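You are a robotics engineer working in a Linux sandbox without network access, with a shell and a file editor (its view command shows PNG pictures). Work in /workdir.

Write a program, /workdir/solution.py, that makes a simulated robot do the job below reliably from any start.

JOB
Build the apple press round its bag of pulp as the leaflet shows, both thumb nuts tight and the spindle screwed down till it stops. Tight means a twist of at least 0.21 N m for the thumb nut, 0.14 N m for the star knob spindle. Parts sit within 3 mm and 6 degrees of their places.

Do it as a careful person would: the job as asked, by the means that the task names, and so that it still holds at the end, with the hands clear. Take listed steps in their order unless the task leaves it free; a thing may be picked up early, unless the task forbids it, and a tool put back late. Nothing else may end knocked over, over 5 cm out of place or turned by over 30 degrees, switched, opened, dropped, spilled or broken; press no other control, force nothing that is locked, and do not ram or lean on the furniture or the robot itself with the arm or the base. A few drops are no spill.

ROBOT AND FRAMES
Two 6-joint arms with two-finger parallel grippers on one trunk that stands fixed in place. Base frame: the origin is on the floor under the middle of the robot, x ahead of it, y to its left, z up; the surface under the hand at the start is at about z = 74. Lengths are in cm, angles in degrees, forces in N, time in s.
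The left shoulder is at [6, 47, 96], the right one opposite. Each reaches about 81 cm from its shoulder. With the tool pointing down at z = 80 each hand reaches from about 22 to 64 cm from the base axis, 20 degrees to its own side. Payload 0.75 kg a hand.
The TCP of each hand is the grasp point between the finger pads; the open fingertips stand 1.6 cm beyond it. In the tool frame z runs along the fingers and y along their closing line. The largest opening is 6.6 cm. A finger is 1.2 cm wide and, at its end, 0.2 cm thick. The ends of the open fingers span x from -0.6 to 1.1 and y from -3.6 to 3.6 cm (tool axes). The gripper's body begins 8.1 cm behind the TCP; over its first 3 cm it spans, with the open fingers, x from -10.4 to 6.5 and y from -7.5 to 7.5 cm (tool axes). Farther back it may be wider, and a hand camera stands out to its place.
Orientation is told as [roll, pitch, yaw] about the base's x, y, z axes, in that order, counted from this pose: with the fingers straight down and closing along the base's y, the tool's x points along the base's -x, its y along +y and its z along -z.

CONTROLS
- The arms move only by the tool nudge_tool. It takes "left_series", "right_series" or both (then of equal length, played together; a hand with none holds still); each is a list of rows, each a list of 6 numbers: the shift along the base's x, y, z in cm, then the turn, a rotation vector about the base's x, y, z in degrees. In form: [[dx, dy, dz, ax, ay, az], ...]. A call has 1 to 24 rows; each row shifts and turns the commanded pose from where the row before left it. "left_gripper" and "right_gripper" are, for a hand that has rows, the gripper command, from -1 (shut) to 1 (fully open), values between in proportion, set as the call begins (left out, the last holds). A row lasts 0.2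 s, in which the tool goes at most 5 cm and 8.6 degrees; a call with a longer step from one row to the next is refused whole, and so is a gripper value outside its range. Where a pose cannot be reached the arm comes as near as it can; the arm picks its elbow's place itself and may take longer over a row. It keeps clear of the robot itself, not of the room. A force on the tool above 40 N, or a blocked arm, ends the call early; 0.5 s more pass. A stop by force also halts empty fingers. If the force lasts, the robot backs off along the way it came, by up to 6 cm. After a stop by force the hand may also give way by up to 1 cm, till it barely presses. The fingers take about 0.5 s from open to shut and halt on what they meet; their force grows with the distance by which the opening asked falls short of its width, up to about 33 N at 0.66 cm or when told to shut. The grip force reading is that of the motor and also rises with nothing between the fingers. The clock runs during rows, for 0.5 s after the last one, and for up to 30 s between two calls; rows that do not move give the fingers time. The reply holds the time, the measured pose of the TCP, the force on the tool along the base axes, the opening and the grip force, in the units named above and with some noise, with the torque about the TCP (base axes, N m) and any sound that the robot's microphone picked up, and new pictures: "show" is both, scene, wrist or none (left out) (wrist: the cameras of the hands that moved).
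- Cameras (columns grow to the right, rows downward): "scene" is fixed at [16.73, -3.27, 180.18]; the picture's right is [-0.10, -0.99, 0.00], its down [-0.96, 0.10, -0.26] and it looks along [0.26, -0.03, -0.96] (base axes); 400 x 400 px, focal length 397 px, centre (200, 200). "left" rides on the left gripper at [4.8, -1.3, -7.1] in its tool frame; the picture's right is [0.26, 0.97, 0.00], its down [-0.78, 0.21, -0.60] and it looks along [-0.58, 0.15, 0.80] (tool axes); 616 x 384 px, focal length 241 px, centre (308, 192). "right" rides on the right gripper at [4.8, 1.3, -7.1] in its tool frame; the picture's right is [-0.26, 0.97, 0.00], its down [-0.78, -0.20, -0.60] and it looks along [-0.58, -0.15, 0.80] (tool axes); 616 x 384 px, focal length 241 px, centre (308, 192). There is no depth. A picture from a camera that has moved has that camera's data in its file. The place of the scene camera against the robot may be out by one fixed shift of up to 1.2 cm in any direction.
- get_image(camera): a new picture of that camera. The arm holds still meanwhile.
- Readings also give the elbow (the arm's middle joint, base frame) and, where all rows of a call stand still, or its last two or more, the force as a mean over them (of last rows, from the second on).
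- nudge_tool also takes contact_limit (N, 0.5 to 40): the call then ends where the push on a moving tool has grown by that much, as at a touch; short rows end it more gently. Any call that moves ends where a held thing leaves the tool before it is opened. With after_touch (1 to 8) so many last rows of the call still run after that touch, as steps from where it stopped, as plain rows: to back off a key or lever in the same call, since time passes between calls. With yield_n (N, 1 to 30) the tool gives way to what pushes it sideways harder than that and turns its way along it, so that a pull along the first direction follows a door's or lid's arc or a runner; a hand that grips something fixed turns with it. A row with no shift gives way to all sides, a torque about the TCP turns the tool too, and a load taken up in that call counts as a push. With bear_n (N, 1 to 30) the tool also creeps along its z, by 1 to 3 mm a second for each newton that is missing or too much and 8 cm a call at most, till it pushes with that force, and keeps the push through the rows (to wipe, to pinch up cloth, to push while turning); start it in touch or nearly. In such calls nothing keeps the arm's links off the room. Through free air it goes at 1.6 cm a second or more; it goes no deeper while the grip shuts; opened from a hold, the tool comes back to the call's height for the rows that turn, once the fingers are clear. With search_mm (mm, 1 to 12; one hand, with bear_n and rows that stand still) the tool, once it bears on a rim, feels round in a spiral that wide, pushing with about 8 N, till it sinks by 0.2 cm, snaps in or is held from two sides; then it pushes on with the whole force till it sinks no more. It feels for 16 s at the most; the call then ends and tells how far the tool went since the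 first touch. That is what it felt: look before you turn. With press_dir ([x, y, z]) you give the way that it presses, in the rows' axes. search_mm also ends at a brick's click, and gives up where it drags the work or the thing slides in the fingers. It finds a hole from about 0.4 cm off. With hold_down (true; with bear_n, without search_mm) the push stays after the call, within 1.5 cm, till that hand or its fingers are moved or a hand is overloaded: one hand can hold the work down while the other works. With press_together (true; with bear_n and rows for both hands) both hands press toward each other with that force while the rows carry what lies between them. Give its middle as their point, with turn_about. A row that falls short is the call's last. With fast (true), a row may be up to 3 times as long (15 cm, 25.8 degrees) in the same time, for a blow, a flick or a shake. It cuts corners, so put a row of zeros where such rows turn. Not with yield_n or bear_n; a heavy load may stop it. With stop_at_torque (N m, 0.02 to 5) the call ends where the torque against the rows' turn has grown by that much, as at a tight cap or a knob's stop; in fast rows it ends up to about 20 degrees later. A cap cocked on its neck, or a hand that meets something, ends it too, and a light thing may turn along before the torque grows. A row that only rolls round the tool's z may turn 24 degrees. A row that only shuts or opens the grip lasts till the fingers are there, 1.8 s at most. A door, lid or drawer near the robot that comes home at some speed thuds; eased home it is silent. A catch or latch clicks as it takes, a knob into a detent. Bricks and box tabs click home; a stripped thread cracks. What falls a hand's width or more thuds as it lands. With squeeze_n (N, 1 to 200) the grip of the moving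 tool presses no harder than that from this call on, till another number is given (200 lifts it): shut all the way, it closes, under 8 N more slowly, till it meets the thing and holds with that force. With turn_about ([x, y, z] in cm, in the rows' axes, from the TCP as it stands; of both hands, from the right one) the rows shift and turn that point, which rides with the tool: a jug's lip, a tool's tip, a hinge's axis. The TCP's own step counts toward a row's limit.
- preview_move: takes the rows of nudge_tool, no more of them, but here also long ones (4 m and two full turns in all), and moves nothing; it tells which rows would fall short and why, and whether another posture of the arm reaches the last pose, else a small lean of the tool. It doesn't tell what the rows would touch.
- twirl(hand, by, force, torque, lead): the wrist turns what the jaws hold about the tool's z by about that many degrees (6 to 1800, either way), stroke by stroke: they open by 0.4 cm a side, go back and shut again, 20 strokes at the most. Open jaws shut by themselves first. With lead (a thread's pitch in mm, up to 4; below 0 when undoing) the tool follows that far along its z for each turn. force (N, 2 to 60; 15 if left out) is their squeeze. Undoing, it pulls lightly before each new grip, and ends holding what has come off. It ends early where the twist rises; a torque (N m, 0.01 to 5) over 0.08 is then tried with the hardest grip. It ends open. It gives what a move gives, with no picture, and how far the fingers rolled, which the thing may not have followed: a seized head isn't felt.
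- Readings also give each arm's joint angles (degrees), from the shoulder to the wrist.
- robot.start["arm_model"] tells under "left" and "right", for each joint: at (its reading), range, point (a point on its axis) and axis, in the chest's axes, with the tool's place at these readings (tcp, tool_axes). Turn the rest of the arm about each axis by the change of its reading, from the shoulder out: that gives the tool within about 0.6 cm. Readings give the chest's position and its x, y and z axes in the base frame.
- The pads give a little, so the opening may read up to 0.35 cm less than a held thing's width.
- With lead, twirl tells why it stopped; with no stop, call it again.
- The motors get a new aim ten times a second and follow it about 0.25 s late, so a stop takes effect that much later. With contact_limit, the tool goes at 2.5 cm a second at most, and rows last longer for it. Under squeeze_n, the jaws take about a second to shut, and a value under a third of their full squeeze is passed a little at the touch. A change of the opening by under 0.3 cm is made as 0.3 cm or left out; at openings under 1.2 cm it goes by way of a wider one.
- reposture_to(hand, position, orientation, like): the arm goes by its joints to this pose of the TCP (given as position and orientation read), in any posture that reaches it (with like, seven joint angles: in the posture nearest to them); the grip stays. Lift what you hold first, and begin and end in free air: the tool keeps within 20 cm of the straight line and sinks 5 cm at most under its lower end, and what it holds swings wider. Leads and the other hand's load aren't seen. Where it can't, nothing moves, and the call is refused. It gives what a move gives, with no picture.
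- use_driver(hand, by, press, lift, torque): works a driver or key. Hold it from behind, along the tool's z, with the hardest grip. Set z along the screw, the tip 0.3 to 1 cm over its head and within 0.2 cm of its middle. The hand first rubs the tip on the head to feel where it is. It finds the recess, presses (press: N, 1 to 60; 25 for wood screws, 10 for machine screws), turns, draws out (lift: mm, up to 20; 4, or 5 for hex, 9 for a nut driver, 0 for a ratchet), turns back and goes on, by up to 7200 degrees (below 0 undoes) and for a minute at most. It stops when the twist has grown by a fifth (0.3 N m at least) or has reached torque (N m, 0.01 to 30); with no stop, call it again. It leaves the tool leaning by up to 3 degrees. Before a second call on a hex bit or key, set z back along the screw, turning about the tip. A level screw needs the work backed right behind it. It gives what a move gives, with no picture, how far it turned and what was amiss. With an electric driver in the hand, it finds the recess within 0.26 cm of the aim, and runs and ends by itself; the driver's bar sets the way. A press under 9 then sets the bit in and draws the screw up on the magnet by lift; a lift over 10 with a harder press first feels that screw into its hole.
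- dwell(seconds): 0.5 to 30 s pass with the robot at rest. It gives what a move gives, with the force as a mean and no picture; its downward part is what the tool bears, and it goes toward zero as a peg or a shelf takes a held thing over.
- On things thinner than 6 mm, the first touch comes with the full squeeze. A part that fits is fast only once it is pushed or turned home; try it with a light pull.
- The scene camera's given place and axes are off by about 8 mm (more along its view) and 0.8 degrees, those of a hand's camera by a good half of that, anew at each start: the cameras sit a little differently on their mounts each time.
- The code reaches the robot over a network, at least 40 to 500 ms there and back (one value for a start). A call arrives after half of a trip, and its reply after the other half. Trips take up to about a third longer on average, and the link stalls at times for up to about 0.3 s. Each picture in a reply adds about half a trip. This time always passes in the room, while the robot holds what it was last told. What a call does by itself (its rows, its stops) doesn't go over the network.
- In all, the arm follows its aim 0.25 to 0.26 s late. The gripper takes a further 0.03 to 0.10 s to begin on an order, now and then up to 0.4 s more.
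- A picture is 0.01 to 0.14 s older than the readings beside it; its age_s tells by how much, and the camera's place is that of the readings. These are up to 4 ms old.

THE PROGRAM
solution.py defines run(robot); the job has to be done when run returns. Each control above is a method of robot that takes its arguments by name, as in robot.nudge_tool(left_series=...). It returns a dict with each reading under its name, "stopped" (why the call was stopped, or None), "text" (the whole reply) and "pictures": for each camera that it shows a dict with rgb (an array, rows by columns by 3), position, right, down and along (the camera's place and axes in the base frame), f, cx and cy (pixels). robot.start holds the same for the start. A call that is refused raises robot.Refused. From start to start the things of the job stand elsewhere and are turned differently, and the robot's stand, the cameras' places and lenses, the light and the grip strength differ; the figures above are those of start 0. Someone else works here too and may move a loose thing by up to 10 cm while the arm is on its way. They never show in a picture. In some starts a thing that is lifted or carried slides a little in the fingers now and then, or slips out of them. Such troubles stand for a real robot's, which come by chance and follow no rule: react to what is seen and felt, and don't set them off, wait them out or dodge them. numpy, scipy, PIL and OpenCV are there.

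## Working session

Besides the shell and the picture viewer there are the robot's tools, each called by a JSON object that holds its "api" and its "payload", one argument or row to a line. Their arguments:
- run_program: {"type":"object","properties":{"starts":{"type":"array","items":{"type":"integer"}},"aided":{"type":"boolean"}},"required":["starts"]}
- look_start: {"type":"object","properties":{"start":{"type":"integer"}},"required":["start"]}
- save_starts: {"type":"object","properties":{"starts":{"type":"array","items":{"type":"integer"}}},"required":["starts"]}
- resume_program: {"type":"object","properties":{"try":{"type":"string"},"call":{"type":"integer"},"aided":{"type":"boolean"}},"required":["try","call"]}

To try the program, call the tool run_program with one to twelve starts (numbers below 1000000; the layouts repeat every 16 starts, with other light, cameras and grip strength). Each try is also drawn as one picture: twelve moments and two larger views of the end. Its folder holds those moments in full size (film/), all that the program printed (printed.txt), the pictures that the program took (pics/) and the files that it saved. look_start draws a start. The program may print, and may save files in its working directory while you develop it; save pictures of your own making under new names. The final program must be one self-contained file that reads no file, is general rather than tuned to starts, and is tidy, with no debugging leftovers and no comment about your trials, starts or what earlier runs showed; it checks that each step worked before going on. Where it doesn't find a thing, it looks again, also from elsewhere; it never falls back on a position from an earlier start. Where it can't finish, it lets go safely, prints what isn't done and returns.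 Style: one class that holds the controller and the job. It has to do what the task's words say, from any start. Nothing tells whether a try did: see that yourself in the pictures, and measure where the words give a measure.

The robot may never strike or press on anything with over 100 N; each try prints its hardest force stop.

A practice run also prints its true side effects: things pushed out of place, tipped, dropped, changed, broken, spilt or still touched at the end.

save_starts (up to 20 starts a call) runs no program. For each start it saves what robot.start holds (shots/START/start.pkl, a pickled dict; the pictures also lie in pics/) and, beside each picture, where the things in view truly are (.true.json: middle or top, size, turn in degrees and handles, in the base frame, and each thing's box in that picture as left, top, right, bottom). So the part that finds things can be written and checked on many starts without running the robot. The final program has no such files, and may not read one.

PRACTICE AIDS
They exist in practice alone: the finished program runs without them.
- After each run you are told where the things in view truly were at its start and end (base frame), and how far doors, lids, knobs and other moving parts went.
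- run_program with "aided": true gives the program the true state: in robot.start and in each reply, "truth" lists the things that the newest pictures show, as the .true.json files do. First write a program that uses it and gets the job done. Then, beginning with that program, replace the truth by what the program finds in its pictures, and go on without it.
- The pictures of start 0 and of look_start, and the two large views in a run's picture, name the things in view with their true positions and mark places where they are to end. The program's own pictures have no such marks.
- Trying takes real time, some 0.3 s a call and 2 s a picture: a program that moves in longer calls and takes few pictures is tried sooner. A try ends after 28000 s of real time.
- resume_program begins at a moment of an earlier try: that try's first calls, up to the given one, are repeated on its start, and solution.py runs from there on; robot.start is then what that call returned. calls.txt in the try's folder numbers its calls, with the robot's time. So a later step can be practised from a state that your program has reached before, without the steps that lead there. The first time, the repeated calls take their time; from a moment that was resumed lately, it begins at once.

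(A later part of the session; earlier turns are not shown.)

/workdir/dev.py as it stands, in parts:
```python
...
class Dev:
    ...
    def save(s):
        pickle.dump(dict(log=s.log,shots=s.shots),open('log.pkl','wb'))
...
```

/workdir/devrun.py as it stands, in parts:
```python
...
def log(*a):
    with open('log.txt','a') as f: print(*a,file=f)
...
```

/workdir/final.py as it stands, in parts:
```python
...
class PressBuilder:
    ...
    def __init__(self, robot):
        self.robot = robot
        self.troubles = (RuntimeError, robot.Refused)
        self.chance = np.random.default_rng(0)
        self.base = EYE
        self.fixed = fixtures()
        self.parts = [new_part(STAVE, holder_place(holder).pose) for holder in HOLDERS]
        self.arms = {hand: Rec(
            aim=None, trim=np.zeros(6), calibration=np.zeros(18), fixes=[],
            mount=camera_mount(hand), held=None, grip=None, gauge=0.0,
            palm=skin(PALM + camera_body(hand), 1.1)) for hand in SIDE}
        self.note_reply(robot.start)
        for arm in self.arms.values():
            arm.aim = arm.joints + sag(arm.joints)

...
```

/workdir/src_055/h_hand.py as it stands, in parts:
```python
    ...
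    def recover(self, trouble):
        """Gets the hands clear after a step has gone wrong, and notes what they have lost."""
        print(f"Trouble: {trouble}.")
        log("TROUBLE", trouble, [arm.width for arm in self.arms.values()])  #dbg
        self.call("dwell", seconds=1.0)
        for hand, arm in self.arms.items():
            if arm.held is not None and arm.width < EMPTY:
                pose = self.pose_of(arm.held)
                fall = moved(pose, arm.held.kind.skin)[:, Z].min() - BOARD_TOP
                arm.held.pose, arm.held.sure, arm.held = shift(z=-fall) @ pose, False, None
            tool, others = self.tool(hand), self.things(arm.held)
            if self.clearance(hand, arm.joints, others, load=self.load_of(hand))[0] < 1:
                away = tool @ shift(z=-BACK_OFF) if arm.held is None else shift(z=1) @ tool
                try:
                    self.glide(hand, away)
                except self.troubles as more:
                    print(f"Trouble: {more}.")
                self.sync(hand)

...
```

{"api": "run_program", "payload": {
  "starts": [91,92,93,94,95,96,97,98,99,100]
}}

```text
start 91: the program ran to its end; ended at 2556 s after 1526 calls; force stops 0; side effects: none; picture: runs/055_start91/film.png
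truly, at the start (base frame, cm): stave middle [61.5, 31.0, 79.1], turned -90.0 degrees; stave middle [61.5, 25.2, 79.1], turned -90.0 degrees; stave middle [61.5, 19.4, 79.1], turned -90.0 degrees; stave middle [61.5, 13.6, 79.1], turned -90.0 degrees; stave middle [53.0, 31.0, 79.1], turned -90.0 degrees; stave middle [53.0, 25.2, 79.1], turned -90.0 degrees; stave middle [53.0, 19.4, 79.1], turned -90.0 degrees; stave middle [53.0, 13.6, 79.1], turned -90.0 degrees; stave middle [44.5, 31.0, 79.1], turned -90.0 degrees; stave middle [44.5, 25.2, 79.1], turned -90.0 degrees; steel hoop middle [43.5, -24.5, 75.8], turned -90.0 degrees; apple pulp bag middle [39.5, -40.8, 78.9], turned -81.0 degrees; pressing plate middle [55.5, -22.0, 76.8], turned -90.0 degrees; cross beam middle [63.5, -29.0, 76.9], turned -90.0 degrees; black sleeve middle [47.9, 18.5, 76.7], turned 150.0 degrees; black sleeve middle [64.1, 26.6, 76.7], turned -179.0 degrees
truly, at the end (base frame, cm): stave middle [58.0, -4.7, 81.7], turned -107.0 degrees; stave middle [57.9, -1.4, 81.7], turned -72.0 degrees; stave middle [56.0, -7.3, 81.7], turned -144.0 degrees; stave middle [52.9, -8.4, 81.7], turned 180.0 degrees; stave middle [49.8, -7.3, 81.7], turned -36.0 degrees; stave middle [49.8, 1.3, 81.7], turned -144.0 degrees; stave middle [47.9, -4.6, 81.7], turned -72.0 degrees; stave middle [47.9, -1.4, 81.7], turned -108.0 degrees; steel hoop middle [53.0, -3.1, 85.5], turned -141.0 degrees; apple pulp bag middle [52.9, -3.1, 81.5], turned 17.0 degrees; pressing plate middle [52.9, -3.1, 85.2], turned -145.0 degrees; cross beam middle [52.9, -3.1, 90.1], turned -90.0 degrees; thumb nut middle [53.0, 6.8, 91.7], turned 18.0 degrees; thumb nut middle [52.9, -12.8, 91.7], turned 170.0 degrees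; star knob spindle middle [52.9, -3.1, 90.9], turned 123.0 degrees
The press is built, the nuts are tight and the spindle is screwed down.

start 92: the program ran to its end; ended at 2595 s after 1637 calls; force stops 0; side effects: none; picture: runs/055_start92/film.png
truly, at the start (base frame, cm): stave middle [61.5, 26.0, 79.1], turned -90.0 degrees; stave middle [61.5, 20.2, 79.1], turned -90.0 degrees; stave middle [61.5, 14.4, 79.1], turned -90.0 degrees; stave middle [61.5, 8.6, 79.1], turned -90.0 degrees; stave middle [53.0, 26.0, 79.1], turned -90.0 degrees; stave middle [53.0, 20.2, 79.1], turned -90.0 degrees; stave middle [53.0, 14.4, 79.1], turned -90.0 degrees; stave middle [53.0, 8.6, 79.1], turned -90.0 degrees; stave middle [44.5, 26.0, 79.1], turned -90.0 degrees; stave middle [44.5, 20.2, 79.1], turned -90.0 degrees; steel hoop middle [43.5, -29.5, 75.8], turned -90.0 degrees; apple pulp bag middle [46.6, -51.3, 78.1], turned -17.0 degrees; pressing plate middle [55.5, -27.0, 76.8], turned -90.0 degrees; cross beam middle [63.5, -34.0, 76.9], turned -90.0 degrees; black sleeve middle [31.8, -2.3, 74.8], turned 94.0 degrees; black sleeve middle [35.3, -10.7, 76.7], turned -119.0 degrees
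truly, at the end (base frame, cm): stave middle [58.0, -9.6, 81.7], turned -108.0 degrees; stave middle [52.9, -13.3, 81.7], turned 180.0 degrees; stave middle [53.0, -2.7, 81.7], turned -1.0 degrees; stave middle [49.8, -12.3, 81.7], turned -36.0 degrees; stave middle [49.8, -3.7, 81.7], turned -145.0 degrees; stave middle [47.9, -9.7, 81.7], turned -72.0 degrees; stave middle [47.8, -6.4, 81.7], turned -109.0 degrees; steel hoop middle [52.8, -8.0, 85.5], turned 10.0 degrees; apple pulp bag middle [52.8, -7.9, 81.5], turned 69.0 degrees; pressing plate middle [52.9, -7.9, 85.2], turned -89.0 degrees; cross beam middle [52.8, -8.0, 90.1], turned -90.0 degrees; black sleeve middle [53.0, 1.8, 87.5], turned -113.0 degrees; thumb nut middle [53.0, 1.8, 91.7], turned -52.0 degrees; thumb nut middle [52.9, -17.8, 91.7], turned 16.0 degrees; star knob spindle middle [52.8, -8.0, 90.9], turned 170.0 degrees
The press is built, the nuts are tight and the spindle is screwed down.

start 93: the program ran to its end; ended at 3111 s after 1703 calls; force stops 0; side effects: none; picture: runs/055_start93/film.png
truly, at the start (base frame, cm): stave middle [61.5, 26.0, 79.1], turned -90.0 degrees; stave middle [61.5, 20.2, 79.1], turned -90.0 degrees; stave middle [61.5, 14.4, 79.1], turned -90.0 degrees; stave middle [61.5, 8.6, 79.1], turned -90.0 degrees; stave middle [53.0, 26.0, 79.1], turned -90.0 degrees; stave middle [53.0, 20.2, 79.1], turned -90.0 degrees; stave middle [53.0, 14.4, 79.1], turned -90.0 degrees; stave middle [53.0, 8.6, 79.1], turned -90.0 degrees; stave middle [44.5, 26.0, 79.1], turned -90.0 degrees; stave middle [44.5, 20.2, 79.1], turned -90.0 degrees; steel hoop middle [40.5, -33.1, 75.8], turned 76.0 degrees; apple pulp bag middle [43.1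, -51.9, 78.0], turned 13.0 degrees; pressing plate middle [55.5, -27.0, 76.8], turned -90.0 degrees; cross beam middle [63.5, -34.0, 76.9], turned -90.0 degrees; black sleeve middle [35.9, -9.3, 76.7], turned 12.0 degrees; black sleeve middle [36.2, -3.1, 76.7], turned -68.0 degrees
truly, at the end (base frame, cm): stave middle [57.9, -6.4, 81.7], turned -73.0 degrees; stave middle [56.0, -12.3, 81.7], turned -144.0 degrees; stave middle [56.0, -3.8, 81.7], turned 144.0 degrees; stave middle [52.9, -13.3, 81.7], turned 180.0 degrees; stave middle [49.7, -12.3, 81.7], turned -38.0 degrees; stave middle [49.8, -3.7, 81.7], turned -144.0 degrees; stave middle [47.9, -9.7, 81.7], turned -72.0 degrees; stave middle [47.9, -6.3, 81.7], turned -107.0 degrees; steel hoop middle [52.8, -8.0, 85.5], turned 176.0 degrees; apple pulp bag middle [52.8, -7.9, 81.5], turned -51.0 degrees; pressing plate middle [52.9, -7.9, 85.2], turned -90.0 degrees; cross beam middle [52.9, -8.0, 90.1], turned -91.0 degrees; black sleeve middle [52.8, -17.8, 87.5], turned -16.0 degrees; black sleeve middle [53.0, 1.8, 87.5], turned -19.0 degrees; thumb nut middle [52.9, 1.8, 91.7], turned 156.0 degrees; thumb nut middle [52.9, -17.8, 91.7], turned -24.0 degrees
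Trouble: the stave has slid in the fingers.
Trouble: the right arm stopped short: stopped in row 5 (right hand): the held thing left the tool; the commanded pose is now the measured one.
The press is built, the nuts are tight and the spindle is screwed down.

start 94: the program ran to its end; ended at 2819 s after 1599 calls; force stops 0; side effects: none; picture: runs/055_start94/film.png
truly, at the start (base frame, cm): stave middle [61.5, 31.0, 79.1], turned -90.0 degrees; stave middle [61.5, 25.2, 79.1], turned -90.0 degrees; stave middle [61.5, 19.4, 79.1], turned -90.0 degrees; stave middle [61.5, 13.6, 79.1], turned -90.0 degrees; stave middle [53.0, 31.0, 79.1], turned -90.0 degrees; stave middle [53.0, 25.2, 79.1], turned -90.0 degrees; stave middle [53.0, 19.4, 79.1], turned -90.0 degrees; stave middle [53.0, 13.6, 79.1], turned -90.0 degrees; stave middle [44.5, 31.0, 79.1], turned -90.0 degrees; stave middle [44.5, 25.2, 79.1], turned -90.0 degrees; steel hoop middle [39.3, -26.9, 75.8], turned -69.0 degrees; apple pulp bag middle [53.4, -49.5, 78.0], turned 62.0 degrees; pressing plate middle [55.5, -22.0, 76.8], turned -90.0 degrees; cross beam middle [63.5, -29.0, 76.9], turned -90.0 degrees; black sleeve middle [36.1, 28.2, 76.7], turned 2.0 degrees; thumb nut middle [37.8, 33.8, 75.7], turned 71.0 degrees
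truly, at the end (base frame, cm): stave middle [58.0, -4.6, 81.7], turned -108.0 degrees; stave middle [58.0, -1.4, 81.7], turned -71.0 degrees; stave middle [56.1, -7.3, 81.7], turned -143.0 degrees; stave middle [49.8, -7.3, 81.7], turned -36.0 degrees; stave middle [47.9, -4.6, 81.7], turned -71.0 degrees; stave middle [47.9, -1.4, 81.7], turned -108.0 degrees; steel hoop middle [52.9, -3.0, 85.5], turned 20.0 degrees; apple pulp bag middle [53.0, -3.1, 81.5], turned 86.0 degrees; pressing plate middle [52.9, -3.2, 85.2], turned -140.0 degrees; cross beam middle [52.9, -3.0, 90.1], turned -90.0 degrees; thumb nut middle [53.0, 6.8, 91.7], turned 109.0 degrees; thumb nut middle [53.0, -12.8, 91.7], turned 104.0 degrees; star knob spindle middle [52.9, -3.0, 90.9], turned 130.0 degrees
Trouble: there is no free way for the right arm.
The press is built, the nuts are tight and the spindle is screwed down.

start 95: the program ran to its end; ended at 3142 s after 1512 calls; force stops 0; side effects: none; picture: runs/055_start95/film.png
truly, at the start (base frame, cm): stave middle [56.5, 26.0, 79.1], turned -90.0 degrees; stave middle [56.5, 20.2, 79.1], turned -90.0 degrees; stave middle [56.5, 14.4, 79.1], turned -90.0 degrees; stave middle [56.5, 8.6, 79.1], turned -90.0 degrees; stave middle [48.0, 26.0, 79.1], turned -90.0 degrees; stave middle [48.0, 20.2, 79.1], turned -90.0 degrees; stave middle [48.0, 14.4, 79.1], turned -90.0 degrees; stave middle [48.0, 8.6, 79.1], turned -90.0 degrees; stave middle [39.5, 26.0, 79.1], turned -90.0 degrees; stave middle [39.5, 20.2, 79.1], turned -90.0 degrees; steel hoop middle [32.6, -34.0, 75.8], turned 118.0 degrees; apple pulp bag middle [41.7, -52.4, 78.0], turned -157.0 degrees; pressing plate middle [50.5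, -27.0, 76.8], turned -90.0 degrees; cross beam middle [58.5, -34.0, 76.9], turned -90.0 degrees; black sleeve middle [53.4, 14.0, 76.7], turned -106.0 degrees; black sleeve middle [35.3, -18.4, 76.7], turned 85.0 degrees
truly, at the end (base frame, cm): stave middle [51.1, -12.2, 81.7], turned -144.0 degrees; stave middle [51.2, -3.6, 81.7], turned -36.0 degrees; stave middle [48.0, -13.2, 81.7], turned 179.0 degrees; stave middle [48.0, -2.6, 81.7], turned 0.0 degrees; stave middle [44.9, -12.2, 81.7], turned -36.0 degrees; stave middle [44.8, -3.6, 81.7], turned -144.0 degrees; stave middle [42.9, -9.5, 81.7], turned -72.0 degrees; stave middle [42.9, -6.2, 81.7], turned 71.0 degrees; steel hoop middle [47.9, -7.9, 85.5], turned 179.0 degrees; apple pulp bag middle [48.0, -8.0, 81.5], turned -55.0 degrees; pressing plate middle [47.9, -7.9, 85.2], turned -70.0 degrees; cross beam middle [47.9, -8.0, 90.1], turned -90.0 degrees; black sleeve middle [48.1, 1.8, 87.5], turned -99.0 degrees; black sleeve middle [48.0, -17.7, 87.5], turned 75.0 degrees; thumb nut middle [48.0, -17.7, 91.7], turned -175.0 degrees; thumb nut middle [48.0, 1.9, 91.7], turned -178.0 degrees
The press is built, the nuts are tight and the spindle is screwed down.

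start 96: the program ran to its end; ended at 2725 s after 1578 calls; force stops 0; side effects: none; picture: runs/055_start96/film.png
truly, at the start (base frame, cm): stave middle [56.5, 26.0, 79.1], turned -90.0 degrees; stave middle [56.5, 20.2, 79.1], turned -90.0 degrees; stave middle [56.5, 14.4, 79.1], turned -90.0 degrees; stave middle [56.5, 8.6, 79.1], turned -90.0 degrees; stave middle [48.0, 26.0, 79.1], turned -90.0 degrees; stave middle [48.0, 20.2, 79.1], turned -90.0 degrees; stave middle [48.0, 14.4, 79.1], turned -90.0 degrees; stave middle [48.0, 8.6, 79.1], turned -90.0 degrees; stave middle [39.5, 26.0, 79.1], turned -90.0 degrees; stave middle [39.5, 20.2, 79.1], turned -90.0 degrees; steel hoop middle [32.5, -29.8, 75.8], turned 12.0 degrees; apple pulp bag middle [41.0, -44.1, 78.9], turned -95.0 degrees; pressing plate middle [50.5, -27.0, 76.8], turned -90.0 degrees; cross beam middle [58.5, -34.0, 76.9], turned -90.0 degrees; black sleeve middle [31.5, 12.4, 76.7], turned 36.0 degrees; black sleeve middle [27.7, -2.3, 74.8], turned -91.0 degrees
truly, at the end (base frame, cm): stave middle [52.9, -9.5, 81.7], turned -108.0 degrees; stave middle [52.9, -6.3, 81.7], turned -72.0 degrees; stave middle [51.0, -12.3, 81.7], turned -144.0 degrees; stave middle [51.1, -3.7, 81.7], turned -36.0 degrees; stave middle [47.9, -13.3, 81.7], turned 180.0 degrees; stave middle [48.0, -2.7, 81.7], turned 0.0 degrees; stave middle [44.8, -12.3, 81.7], turned -36.0 degrees; stave middle [44.8, -3.6, 81.7], turned -143.0 degrees; stave middle [42.9, -9.6, 81.7], turned -72.0 degrees; stave middle [42.9, -6.3, 81.7], turned 72.0 degrees; steel hoop middle [47.9, -8.0, 85.5], turned 91.0 degrees; apple pulp bag middle [47.9, -7.9, 81.5], turned -79.0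 degrees; pressing plate middle [47.8, -7.9, 85.2], turned -69.0 degrees; cross beam middle [47.9, -8.0, 90.1], turned -90.0 degrees; black sleeve middle [47.9, 1.8, 87.5], turned 118.0 degrees; black sleeve middle [47.9, -17.8, 87.5], turned 37.0 degrees
The press is built, the nuts are tight and the spindle is screwed down.

start 97: the program ran to its end; ended at 2320 s after 1281 calls; force stops 0; side effects: none; picture: runs/055_start97/film.png
truly, at the start (base frame, cm): stave middle [56.5, 36.0, 79.1], turned -90.0 degrees; stave middle [56.5, 30.2, 79.1], turned -90.0 degrees; stave middle [56.5, 24.4, 79.1], turned -90.0 degrees; stave middle [56.5, 18.6, 79.1], turned -90.0 degrees; stave middle [48.0, 36.0, 79.1], turned -90.0 degrees; stave middle [48.0, 30.2, 79.1], turned -90.0 degrees; stave middle [48.0, 24.4, 79.1], turned -90.0 degrees; stave middle [48.0, 18.6, 79.1], turned -90.0 degrees; stave middle [39.5, 36.0, 79.1], turned -90.0 degrees; stave middle [39.5, 30.2, 79.1], turned -90.0 degrees; steel hoop middle [38.5, -19.5, 75.8], turned -90.0 degrees; apple pulp bag middle [36.6, -33.9, 78.9], turned -48.0 degrees; pressing plate middle [50.5, -17.0, 76.8], turned -90.0 degrees; cross beam middle [58.5, -24.0, 76.9], turned -90.0 degrees; black sleeve middle [34.3, 20.4, 76.7], turned -57.0 degrees; black sleeve middle [52.4, 18.6, 76.7], turned 25.0 degrees
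truly, at the end (base frame, cm): stave middle [51.1, -2.2, 81.7], turned -144.0 degrees; stave middle [47.9, -3.3, 81.7], turned -1.0 degrees; stave middle [47.9, 7.4, 81.7], turned 0.0 degrees; stave middle [44.8, -2.2, 81.7], turned -36.0 degrees; stave middle [44.8, 6.3, 81.7], turned 36.0 degrees; stave middle [43.0, 0.5, 81.7], turned -72.0 degrees; stave middle [42.9, 3.7, 81.7], turned -108.0 degrees; steel hoop middle [48.0, 2.0, 85.5], turned -174.0 degrees; apple pulp bag middle [48.0, 2.1, 81.5], turned -138.0 degrees; pressing plate middle [48.0, 2.2, 85.2], turned -100.0 degrees; cross beam middle [48.0, 2.1, 90.1], turned -90.0 degrees; black sleeve middle [47.9, -7.7, 87.5], turned 65.0 degrees; thumb nut middle [48.0, 11.8, 91.7], turned -81.0 degrees; thumb nut middle [48.0, -7.8, 91.7], turned 60.0 degrees; star knob spindle middle [48.0, 2.1, 90.9], turned -160.0 degrees
The press is built, the nuts are tight and the spindle is screwed down.

start 98: the program ran to its end; ended at 3043 s after 1653 calls; force stops 0; side effects: none; picture: runs/055_start98/film.png
truly, at the start (base frame, cm): stave middle [61.5, 26.0, 79.1], turned -90.0 degrees; stave middle [61.5, 20.2, 79.1], turned -90.0 degrees; stave middle [61.5, 14.4, 79.1], turned -90.0 degrees; stave middle [61.5, 8.6, 79.1], turned -90.0 degrees; stave middle [53.0, 26.0, 79.1], turned -90.0 degrees; stave middle [53.0, 20.2, 79.1], turned -90.0 degrees; stave middle [53.0, 14.4, 79.1], turned -90.0 degrees; stave middle [53.0, 8.6, 79.1], turned -90.0 degrees; stave middle [44.5, 26.0, 79.1], turned -90.0 degrees; stave middle [44.5, 20.2, 79.1], turned -90.0 degrees; steel hoop middle [43.5, -29.5, 75.8], turned -90.0 degrees; apple pulp bag middle [43.5, -41.8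, 78.9], turned -90.0 degrees; pressing plate middle [55.5, -27.0, 76.8], turned -90.0 degrees; cross beam middle [63.5, -34.0, 76.9], turned -90.0 degrees; black sleeve middle [66.5, 24.0, 76.7], turned -162.0 degrees; black sleeve middle [48.7, 11.6, 76.7], turned -64.0 degrees
truly, at the end (base frame, cm): stave middle [57.9, -9.6, 81.7], turned -108.0 degrees; stave middle [56.1, -12.3, 81.7], turned -144.0 degrees; stave middle [52.9, -13.3, 81.7], turned -179.0 degrees; stave middle [52.9, -2.7, 81.7], turned -1.0 degrees; stave middle [49.9, -12.3, 81.7], turned -36.0 degrees; stave middle [49.9, -3.7, 81.7], turned -144.0 degrees; stave middle [47.9, -9.6, 81.7], turned -72.0 degrees; stave middle [47.9, -6.3, 81.7], turned -109.0 degrees; steel hoop middle [52.9, -8.1, 85.5], turned 0.0 degrees; apple pulp bag middle [52.9, -8.0, 81.5], turned -140.0 degrees; pressing plate middle [52.9, -8.1, 85.2], turned -121.0 degrees; cross beam middle [53.0, -8.0, 90.1], turned -90.0 degrees; black sleeve middle [52.9, 1.9, 87.5], turned -85.0 degrees; thumb nut middle [53.0, 1.8, 91.7], turned -138.0 degrees; thumb nut middle [53.0, -17.8, 91.7], turned 149.0 degrees; star knob spindle middle [53.0, -8.0, 90.9], turned -174.0 degrees
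Trouble: the left arm stopped short: stopped in row 6 (left hand): the held thing left the tool; the commanded pose is now the measured one.
Trouble: neither hand can take the sleeve to its place.
Trouble: the spindle isn't where it was.
The press is built, the nuts are tight and the spindle is screwed down.

start 99: the program ran to its end; ended at 2662 s after 1550 calls; force stops 0; side effects: none; picture: runs/055_start99/film.png
truly, at the start (base frame, cm): stave middle [56.5, 26.0, 79.1], turned -90.0 degrees; stave middle [56.5, 20.2, 79.1], turned -90.0 degrees; stave middle [56.5, 14.4, 79.1], turned -90.0 degrees; stave middle [56.5, 8.6, 79.1], turned -90.0 degrees; stave middle [48.0, 26.0, 79.1], turned -90.0 degrees; stave middle [48.0, 20.2, 79.1], turned -90.0 degrees; stave middle [48.0, 14.4, 79.1], turned -90.0 degrees; stave middle [48.0, 8.6, 79.1], turned -90.0 degrees; stave middle [39.5, 26.0, 79.1], turned -90.0 degrees; stave middle [39.5, 20.2, 79.1], turned -90.0 degrees; steel hoop middle [38.5, -29.5, 75.8], turned -90.0 degrees; apple pulp bag middle [36.9, -51.9, 78.0], turned 19.0 degrees; pressing plate middle [50.5, -27.0, 76.8], turned -90.0 degrees; cross beam middle [58.5, -34.0, 76.9], turned -90.0 degrees; black sleeve middle [33.3, -0.2, 76.7], turned -68.0 degrees; black sleeve middle [61.5, 4.3, 76.7], turned -130.0 degrees
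truly, at the end (base frame, cm): stave middle [53.0, -9.6, 81.7], turned -107.0 degrees; stave middle [53.0, -6.4, 81.7], turned -71.0 degrees; stave middle [51.1, -12.3, 81.7], turned -144.0 degrees; stave middle [51.1, -3.7, 81.7], turned -35.0 degrees; stave middle [47.9, -13.3, 81.7], turned 180.0 degrees; stave middle [48.0, -2.6, 81.7], turned 0.0 degrees; stave middle [44.9, -12.3, 81.7], turned -36.0 degrees; stave middle [44.9, -3.7, 81.7], turned -144.0 degrees; stave middle [42.9, -9.5, 81.7], turned -72.0 degrees; stave middle [43.0, -6.3, 81.7], turned 69.0 degrees; steel hoop middle [48.0, -8.0, 85.5], turned -7.0 degrees; apple pulp bag middle [48.0, -8.0, 81.5], turned 109.0 degrees; pressing plate middle [48.1, -8.0, 85.2], turned -69.0 degrees; cross beam middle [48.0, -8.0, 90.1], turned -90.0 degrees; thumb nut middle [48.0, 1.8, 91.7], turned -20.0 degrees; thumb nut middle [48.0, -17.8, 91.7], turned 48.0 degrees
The press is built, the nuts are tight and the spindle is screwed down.

start 100: the program ran to its end; ended at 2651 s after 1563 calls; force stops 0; side effects: none; picture: runs/055_start100/film.png
truly, at the start (base frame, cm): stave middle [61.5, 31.0, 79.1], turned -90.0 degrees; stave middle [61.5, 25.2, 79.1], turned -90.0 degrees; stave middle [61.5, 19.4, 79.1], turned -90.0 degrees; stave middle [61.5, 13.6, 79.1], turned -90.0 degrees; stave middle [53.0, 31.0, 79.1], turned -90.0 degrees; stave middle [53.0, 25.2, 79.1], turned -90.0 degrees; stave middle [53.0, 19.4, 79.1], turned -90.0 degrees; stave middle [53.0, 13.6, 79.1], turned -90.0 degrees; stave middle [44.5, 31.0, 79.1], turned -90.0 degrees; stave middle [44.5, 25.2, 79.1], turned -90.0 degrees; steel hoop middle [38.7, -25.7, 75.8], turned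 -170.0 degrees; apple pulp bag middle [41.8, -39.4, 78.9], turned 6.0 degrees; pressing plate middle [55.5, -22.0, 76.8], turned -90.0 degrees; cross beam middle [63.5, -29.0, 76.9], turned -90.0 degrees; black sleeve middle [32.7, 4.8, 74.8], turned 89.0 degrees; black sleeve middle [36.3, 32.9, 76.7], turned -111.0 degrees
truly, at the end (base frame, cm): stave middle [58.0, -4.6, 81.7], turned -108.0 degrees; stave middle [56.1, -7.2, 81.7], turned -144.0 degrees; stave middle [49.8, -7.2, 81.7], turned -36.0 degrees; stave middle [48.0, -4.6, 81.7], turned -72.0 degrees; stave middle [48.0, -1.3, 81.7], turned 72.0 degrees; steel hoop middle [53.1, -3.1, 85.5], turned -89.0 degrees; apple pulp bag middle [52.9, -2.9, 81.5], turned -63.0 degrees; pressing plate middle [53.1, -3.0, 85.2], turned -140.0 degrees; cross beam middle [53.1, -3.0, 90.1], turned -90.0 degrees; thumb nut middle [53.0, 6.8, 91.7], turned 5.0 degrees; thumb nut middle [53.0, -12.8, 91.7], turned 105.0 degrees; star knob spindle middle [53.1, -3.0, 90.9], turned 160.0 degrees
The press is built, the nuts are tight and the spindle is screwed down.
```

```bash
cd /workdir; ls runs/055_start91 runs/055_start91/film; tail -5 runs/055_start91/calls.txt; cat runs/055_start91/printed.txt
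```

```text
runs/055_start91:
calls.txt
film
film.png
pics
printed.txt
solution.py

runs/055_start91/film:
00_0s.png
01_55s.png
02_126s.png
03_239s.png
04_375s.png
05_579s.png
06_881s.png
07_1087s.png
08_1340s.png
09_1649s.png
10_2148s.png
11_2556s.png
1522 2547.5 s nudge_tool
1523 2549.3 s nudge_tool
1524 2550.1 s reposture_to
1525 2555.2 s nudge_tool
1526 2556.0 s reposture_to
The press is built, the nuts are tight and the spindle is screwed down.
```

View /workdir/runs/055_start98/film.png

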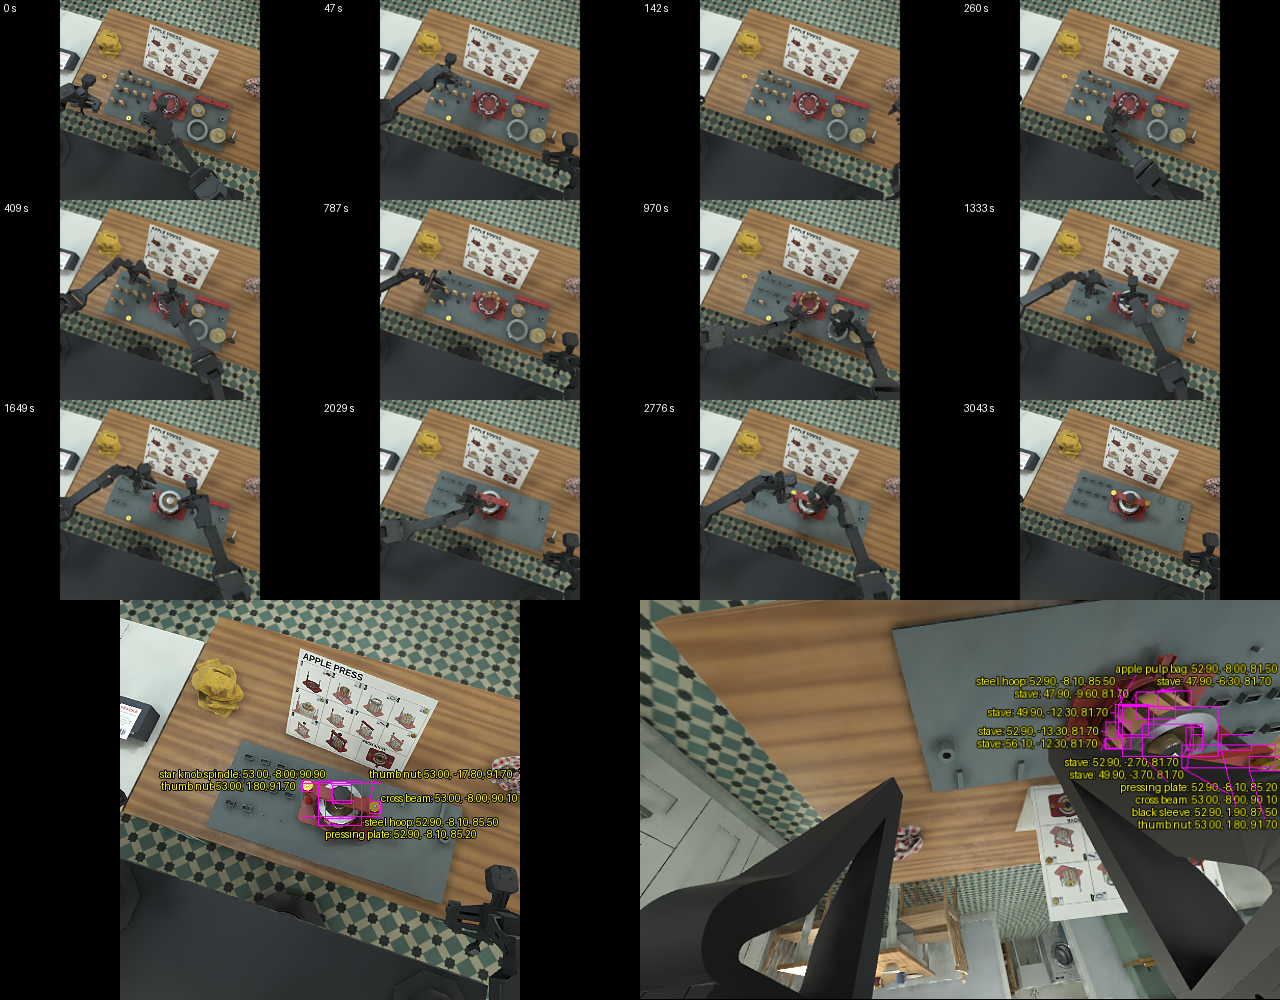

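```bash
cd /workdir; python - <<'E'
from PIL import Image, ImageDraw
ss=[91,92,93,94,95,96,97,99,100]
M=Image.new('RGB',(3*600,3*330))
for i,s in enumerate(ss):
    im=Image.open(f'runs/055_start{s}/film.png').convert('RGB').crop((120,700,520,920)).resize((600,330),Image.LANCZOS)
    ImageDraw.Draw(im).text((4,4),str(s),fill=(255,0,0)); M.paste(im,(i%3*600,i//3*330))
M.save('v/m.png')
E
```

```text
(no output)
```

View /workdir/v/m.png

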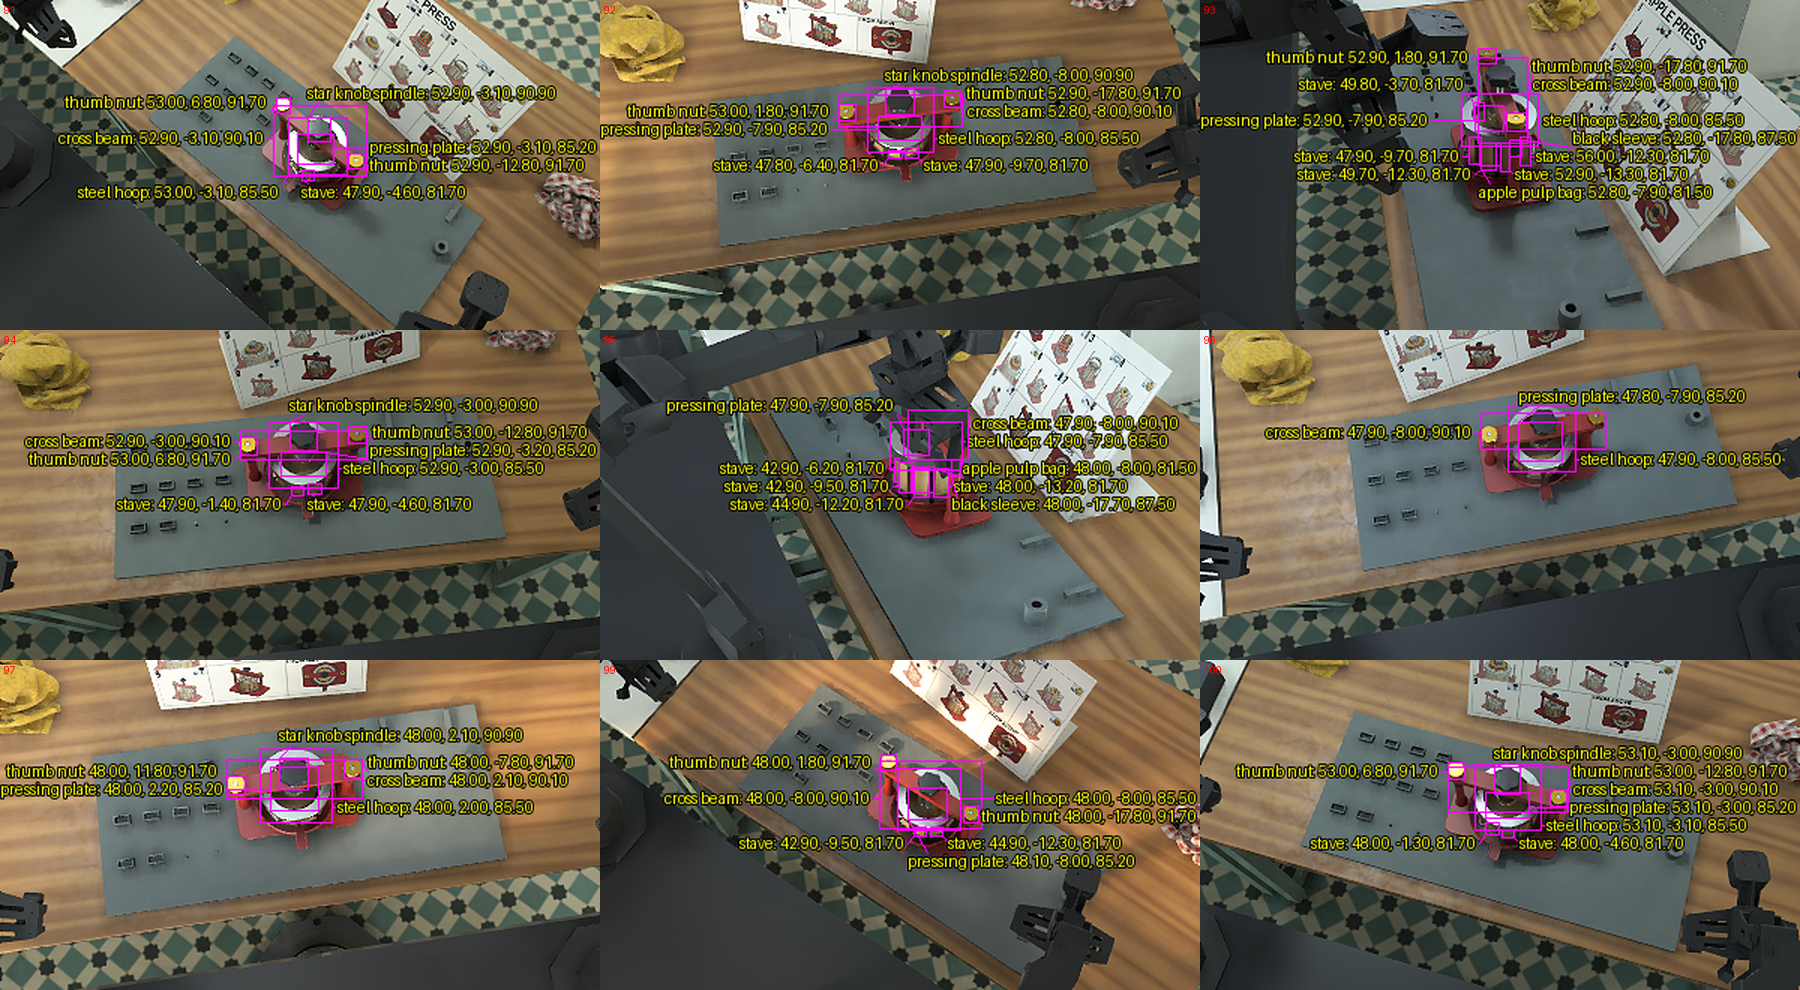

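```bash
cd /workdir; ls runs/055_start95/pics | tail -8; tail -12 runs/055_start95/calls.txt; python - <<'E'
from PIL import Image, ImageDraw
import glob
M=Image.new('RGB',(616*3,384*3))
k=0
for s in 93,95,96,99:
    fs=sorted(glob.glob(f'runs/055_start{s}/pics/*.png'),key=lambda f:int(f.split('/')[-1].split('_')[0]))[-2:]
    for f in fs:
        im=Image.open(f).convert('RGB'); ImageDraw.Draw(im).text((4,4),f[9:],fill=(255,0,0)); M.paste(im,(k%3*616,k//3*384)); k+=1
M.paste(Image.open('runs/055_start95/film.png').convert('RGB').crop((120,600,520,1000)).resize((384,384)),(2*616,2*384))
M.save('v/m.png')
E
```

```text
984_left.json
984_left.png
987_right.json
987_right.png
988_left.json
988_left.png
998_left.json
998_left.png
1501 3115.0 s nudge_tool
1502 3116.2 s reposture_to
1503 3118.5 s nudge_tool
1504 3120.6 s nudge_tool
1505 3126.1 s nudge_tool
1506 3127.3 s reposture_to
1507 3127.7 s get_image
1508 3128.4 s get_image
1509 3134.2 s nudge_tool
1510 3135.3 s reposture_to
1511 3140.7 s nudge_tool
1512 3141.9 s reposture_to
```

View /workdir/v/m.png

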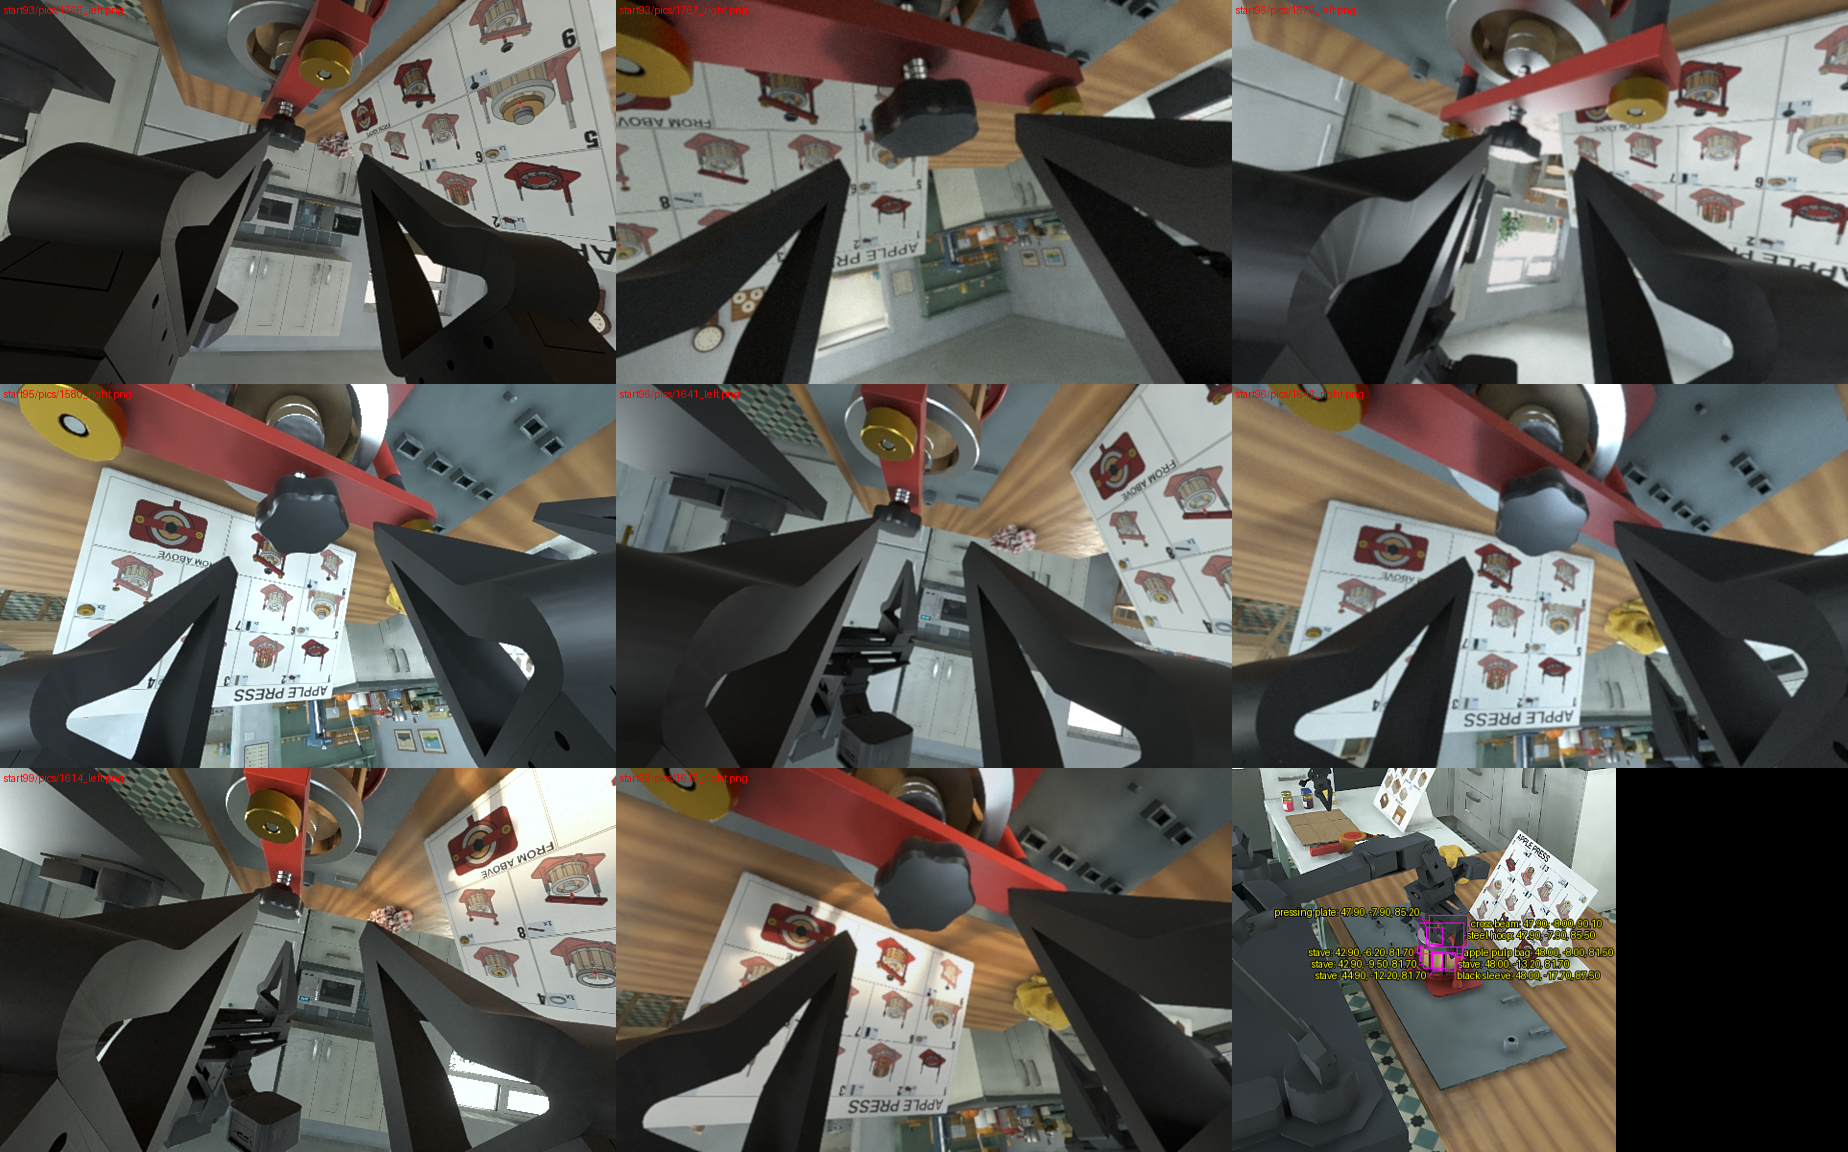

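```bash
cd /workdir; cp final.py final_055.py; sed -i 's/self.troubles = (RuntimeError, robot.Refused)/self.troubles = (RuntimeError, ValueError, robot.Refused)/' src/e_ctl.py; python - <<'E'
def sub(path,a,b):
    s=open(path).read(); assert s.count(a)==1,(path,a,s.count(a)); open(path,'w').write(s.replace(a,b))
sub('src/h_hand.py','''        log("TROUBLE", trouble, [arm.width for arm in self.arms.values()])  #dbg
''','''        log("TROUBLE", trouble, [arm.width for arm in self.arms.values()])  #dbg
        log(__import__("traceback").format_exc()[-900:]) if isinstance(trouble, ValueError) or "way" in str(trouble) else None  #dbg
''')
E
./build.sh; cp dev_solution.py solution.py
```

```text
undefined set() unused set()
unknown attrs set() 2023 lines
```

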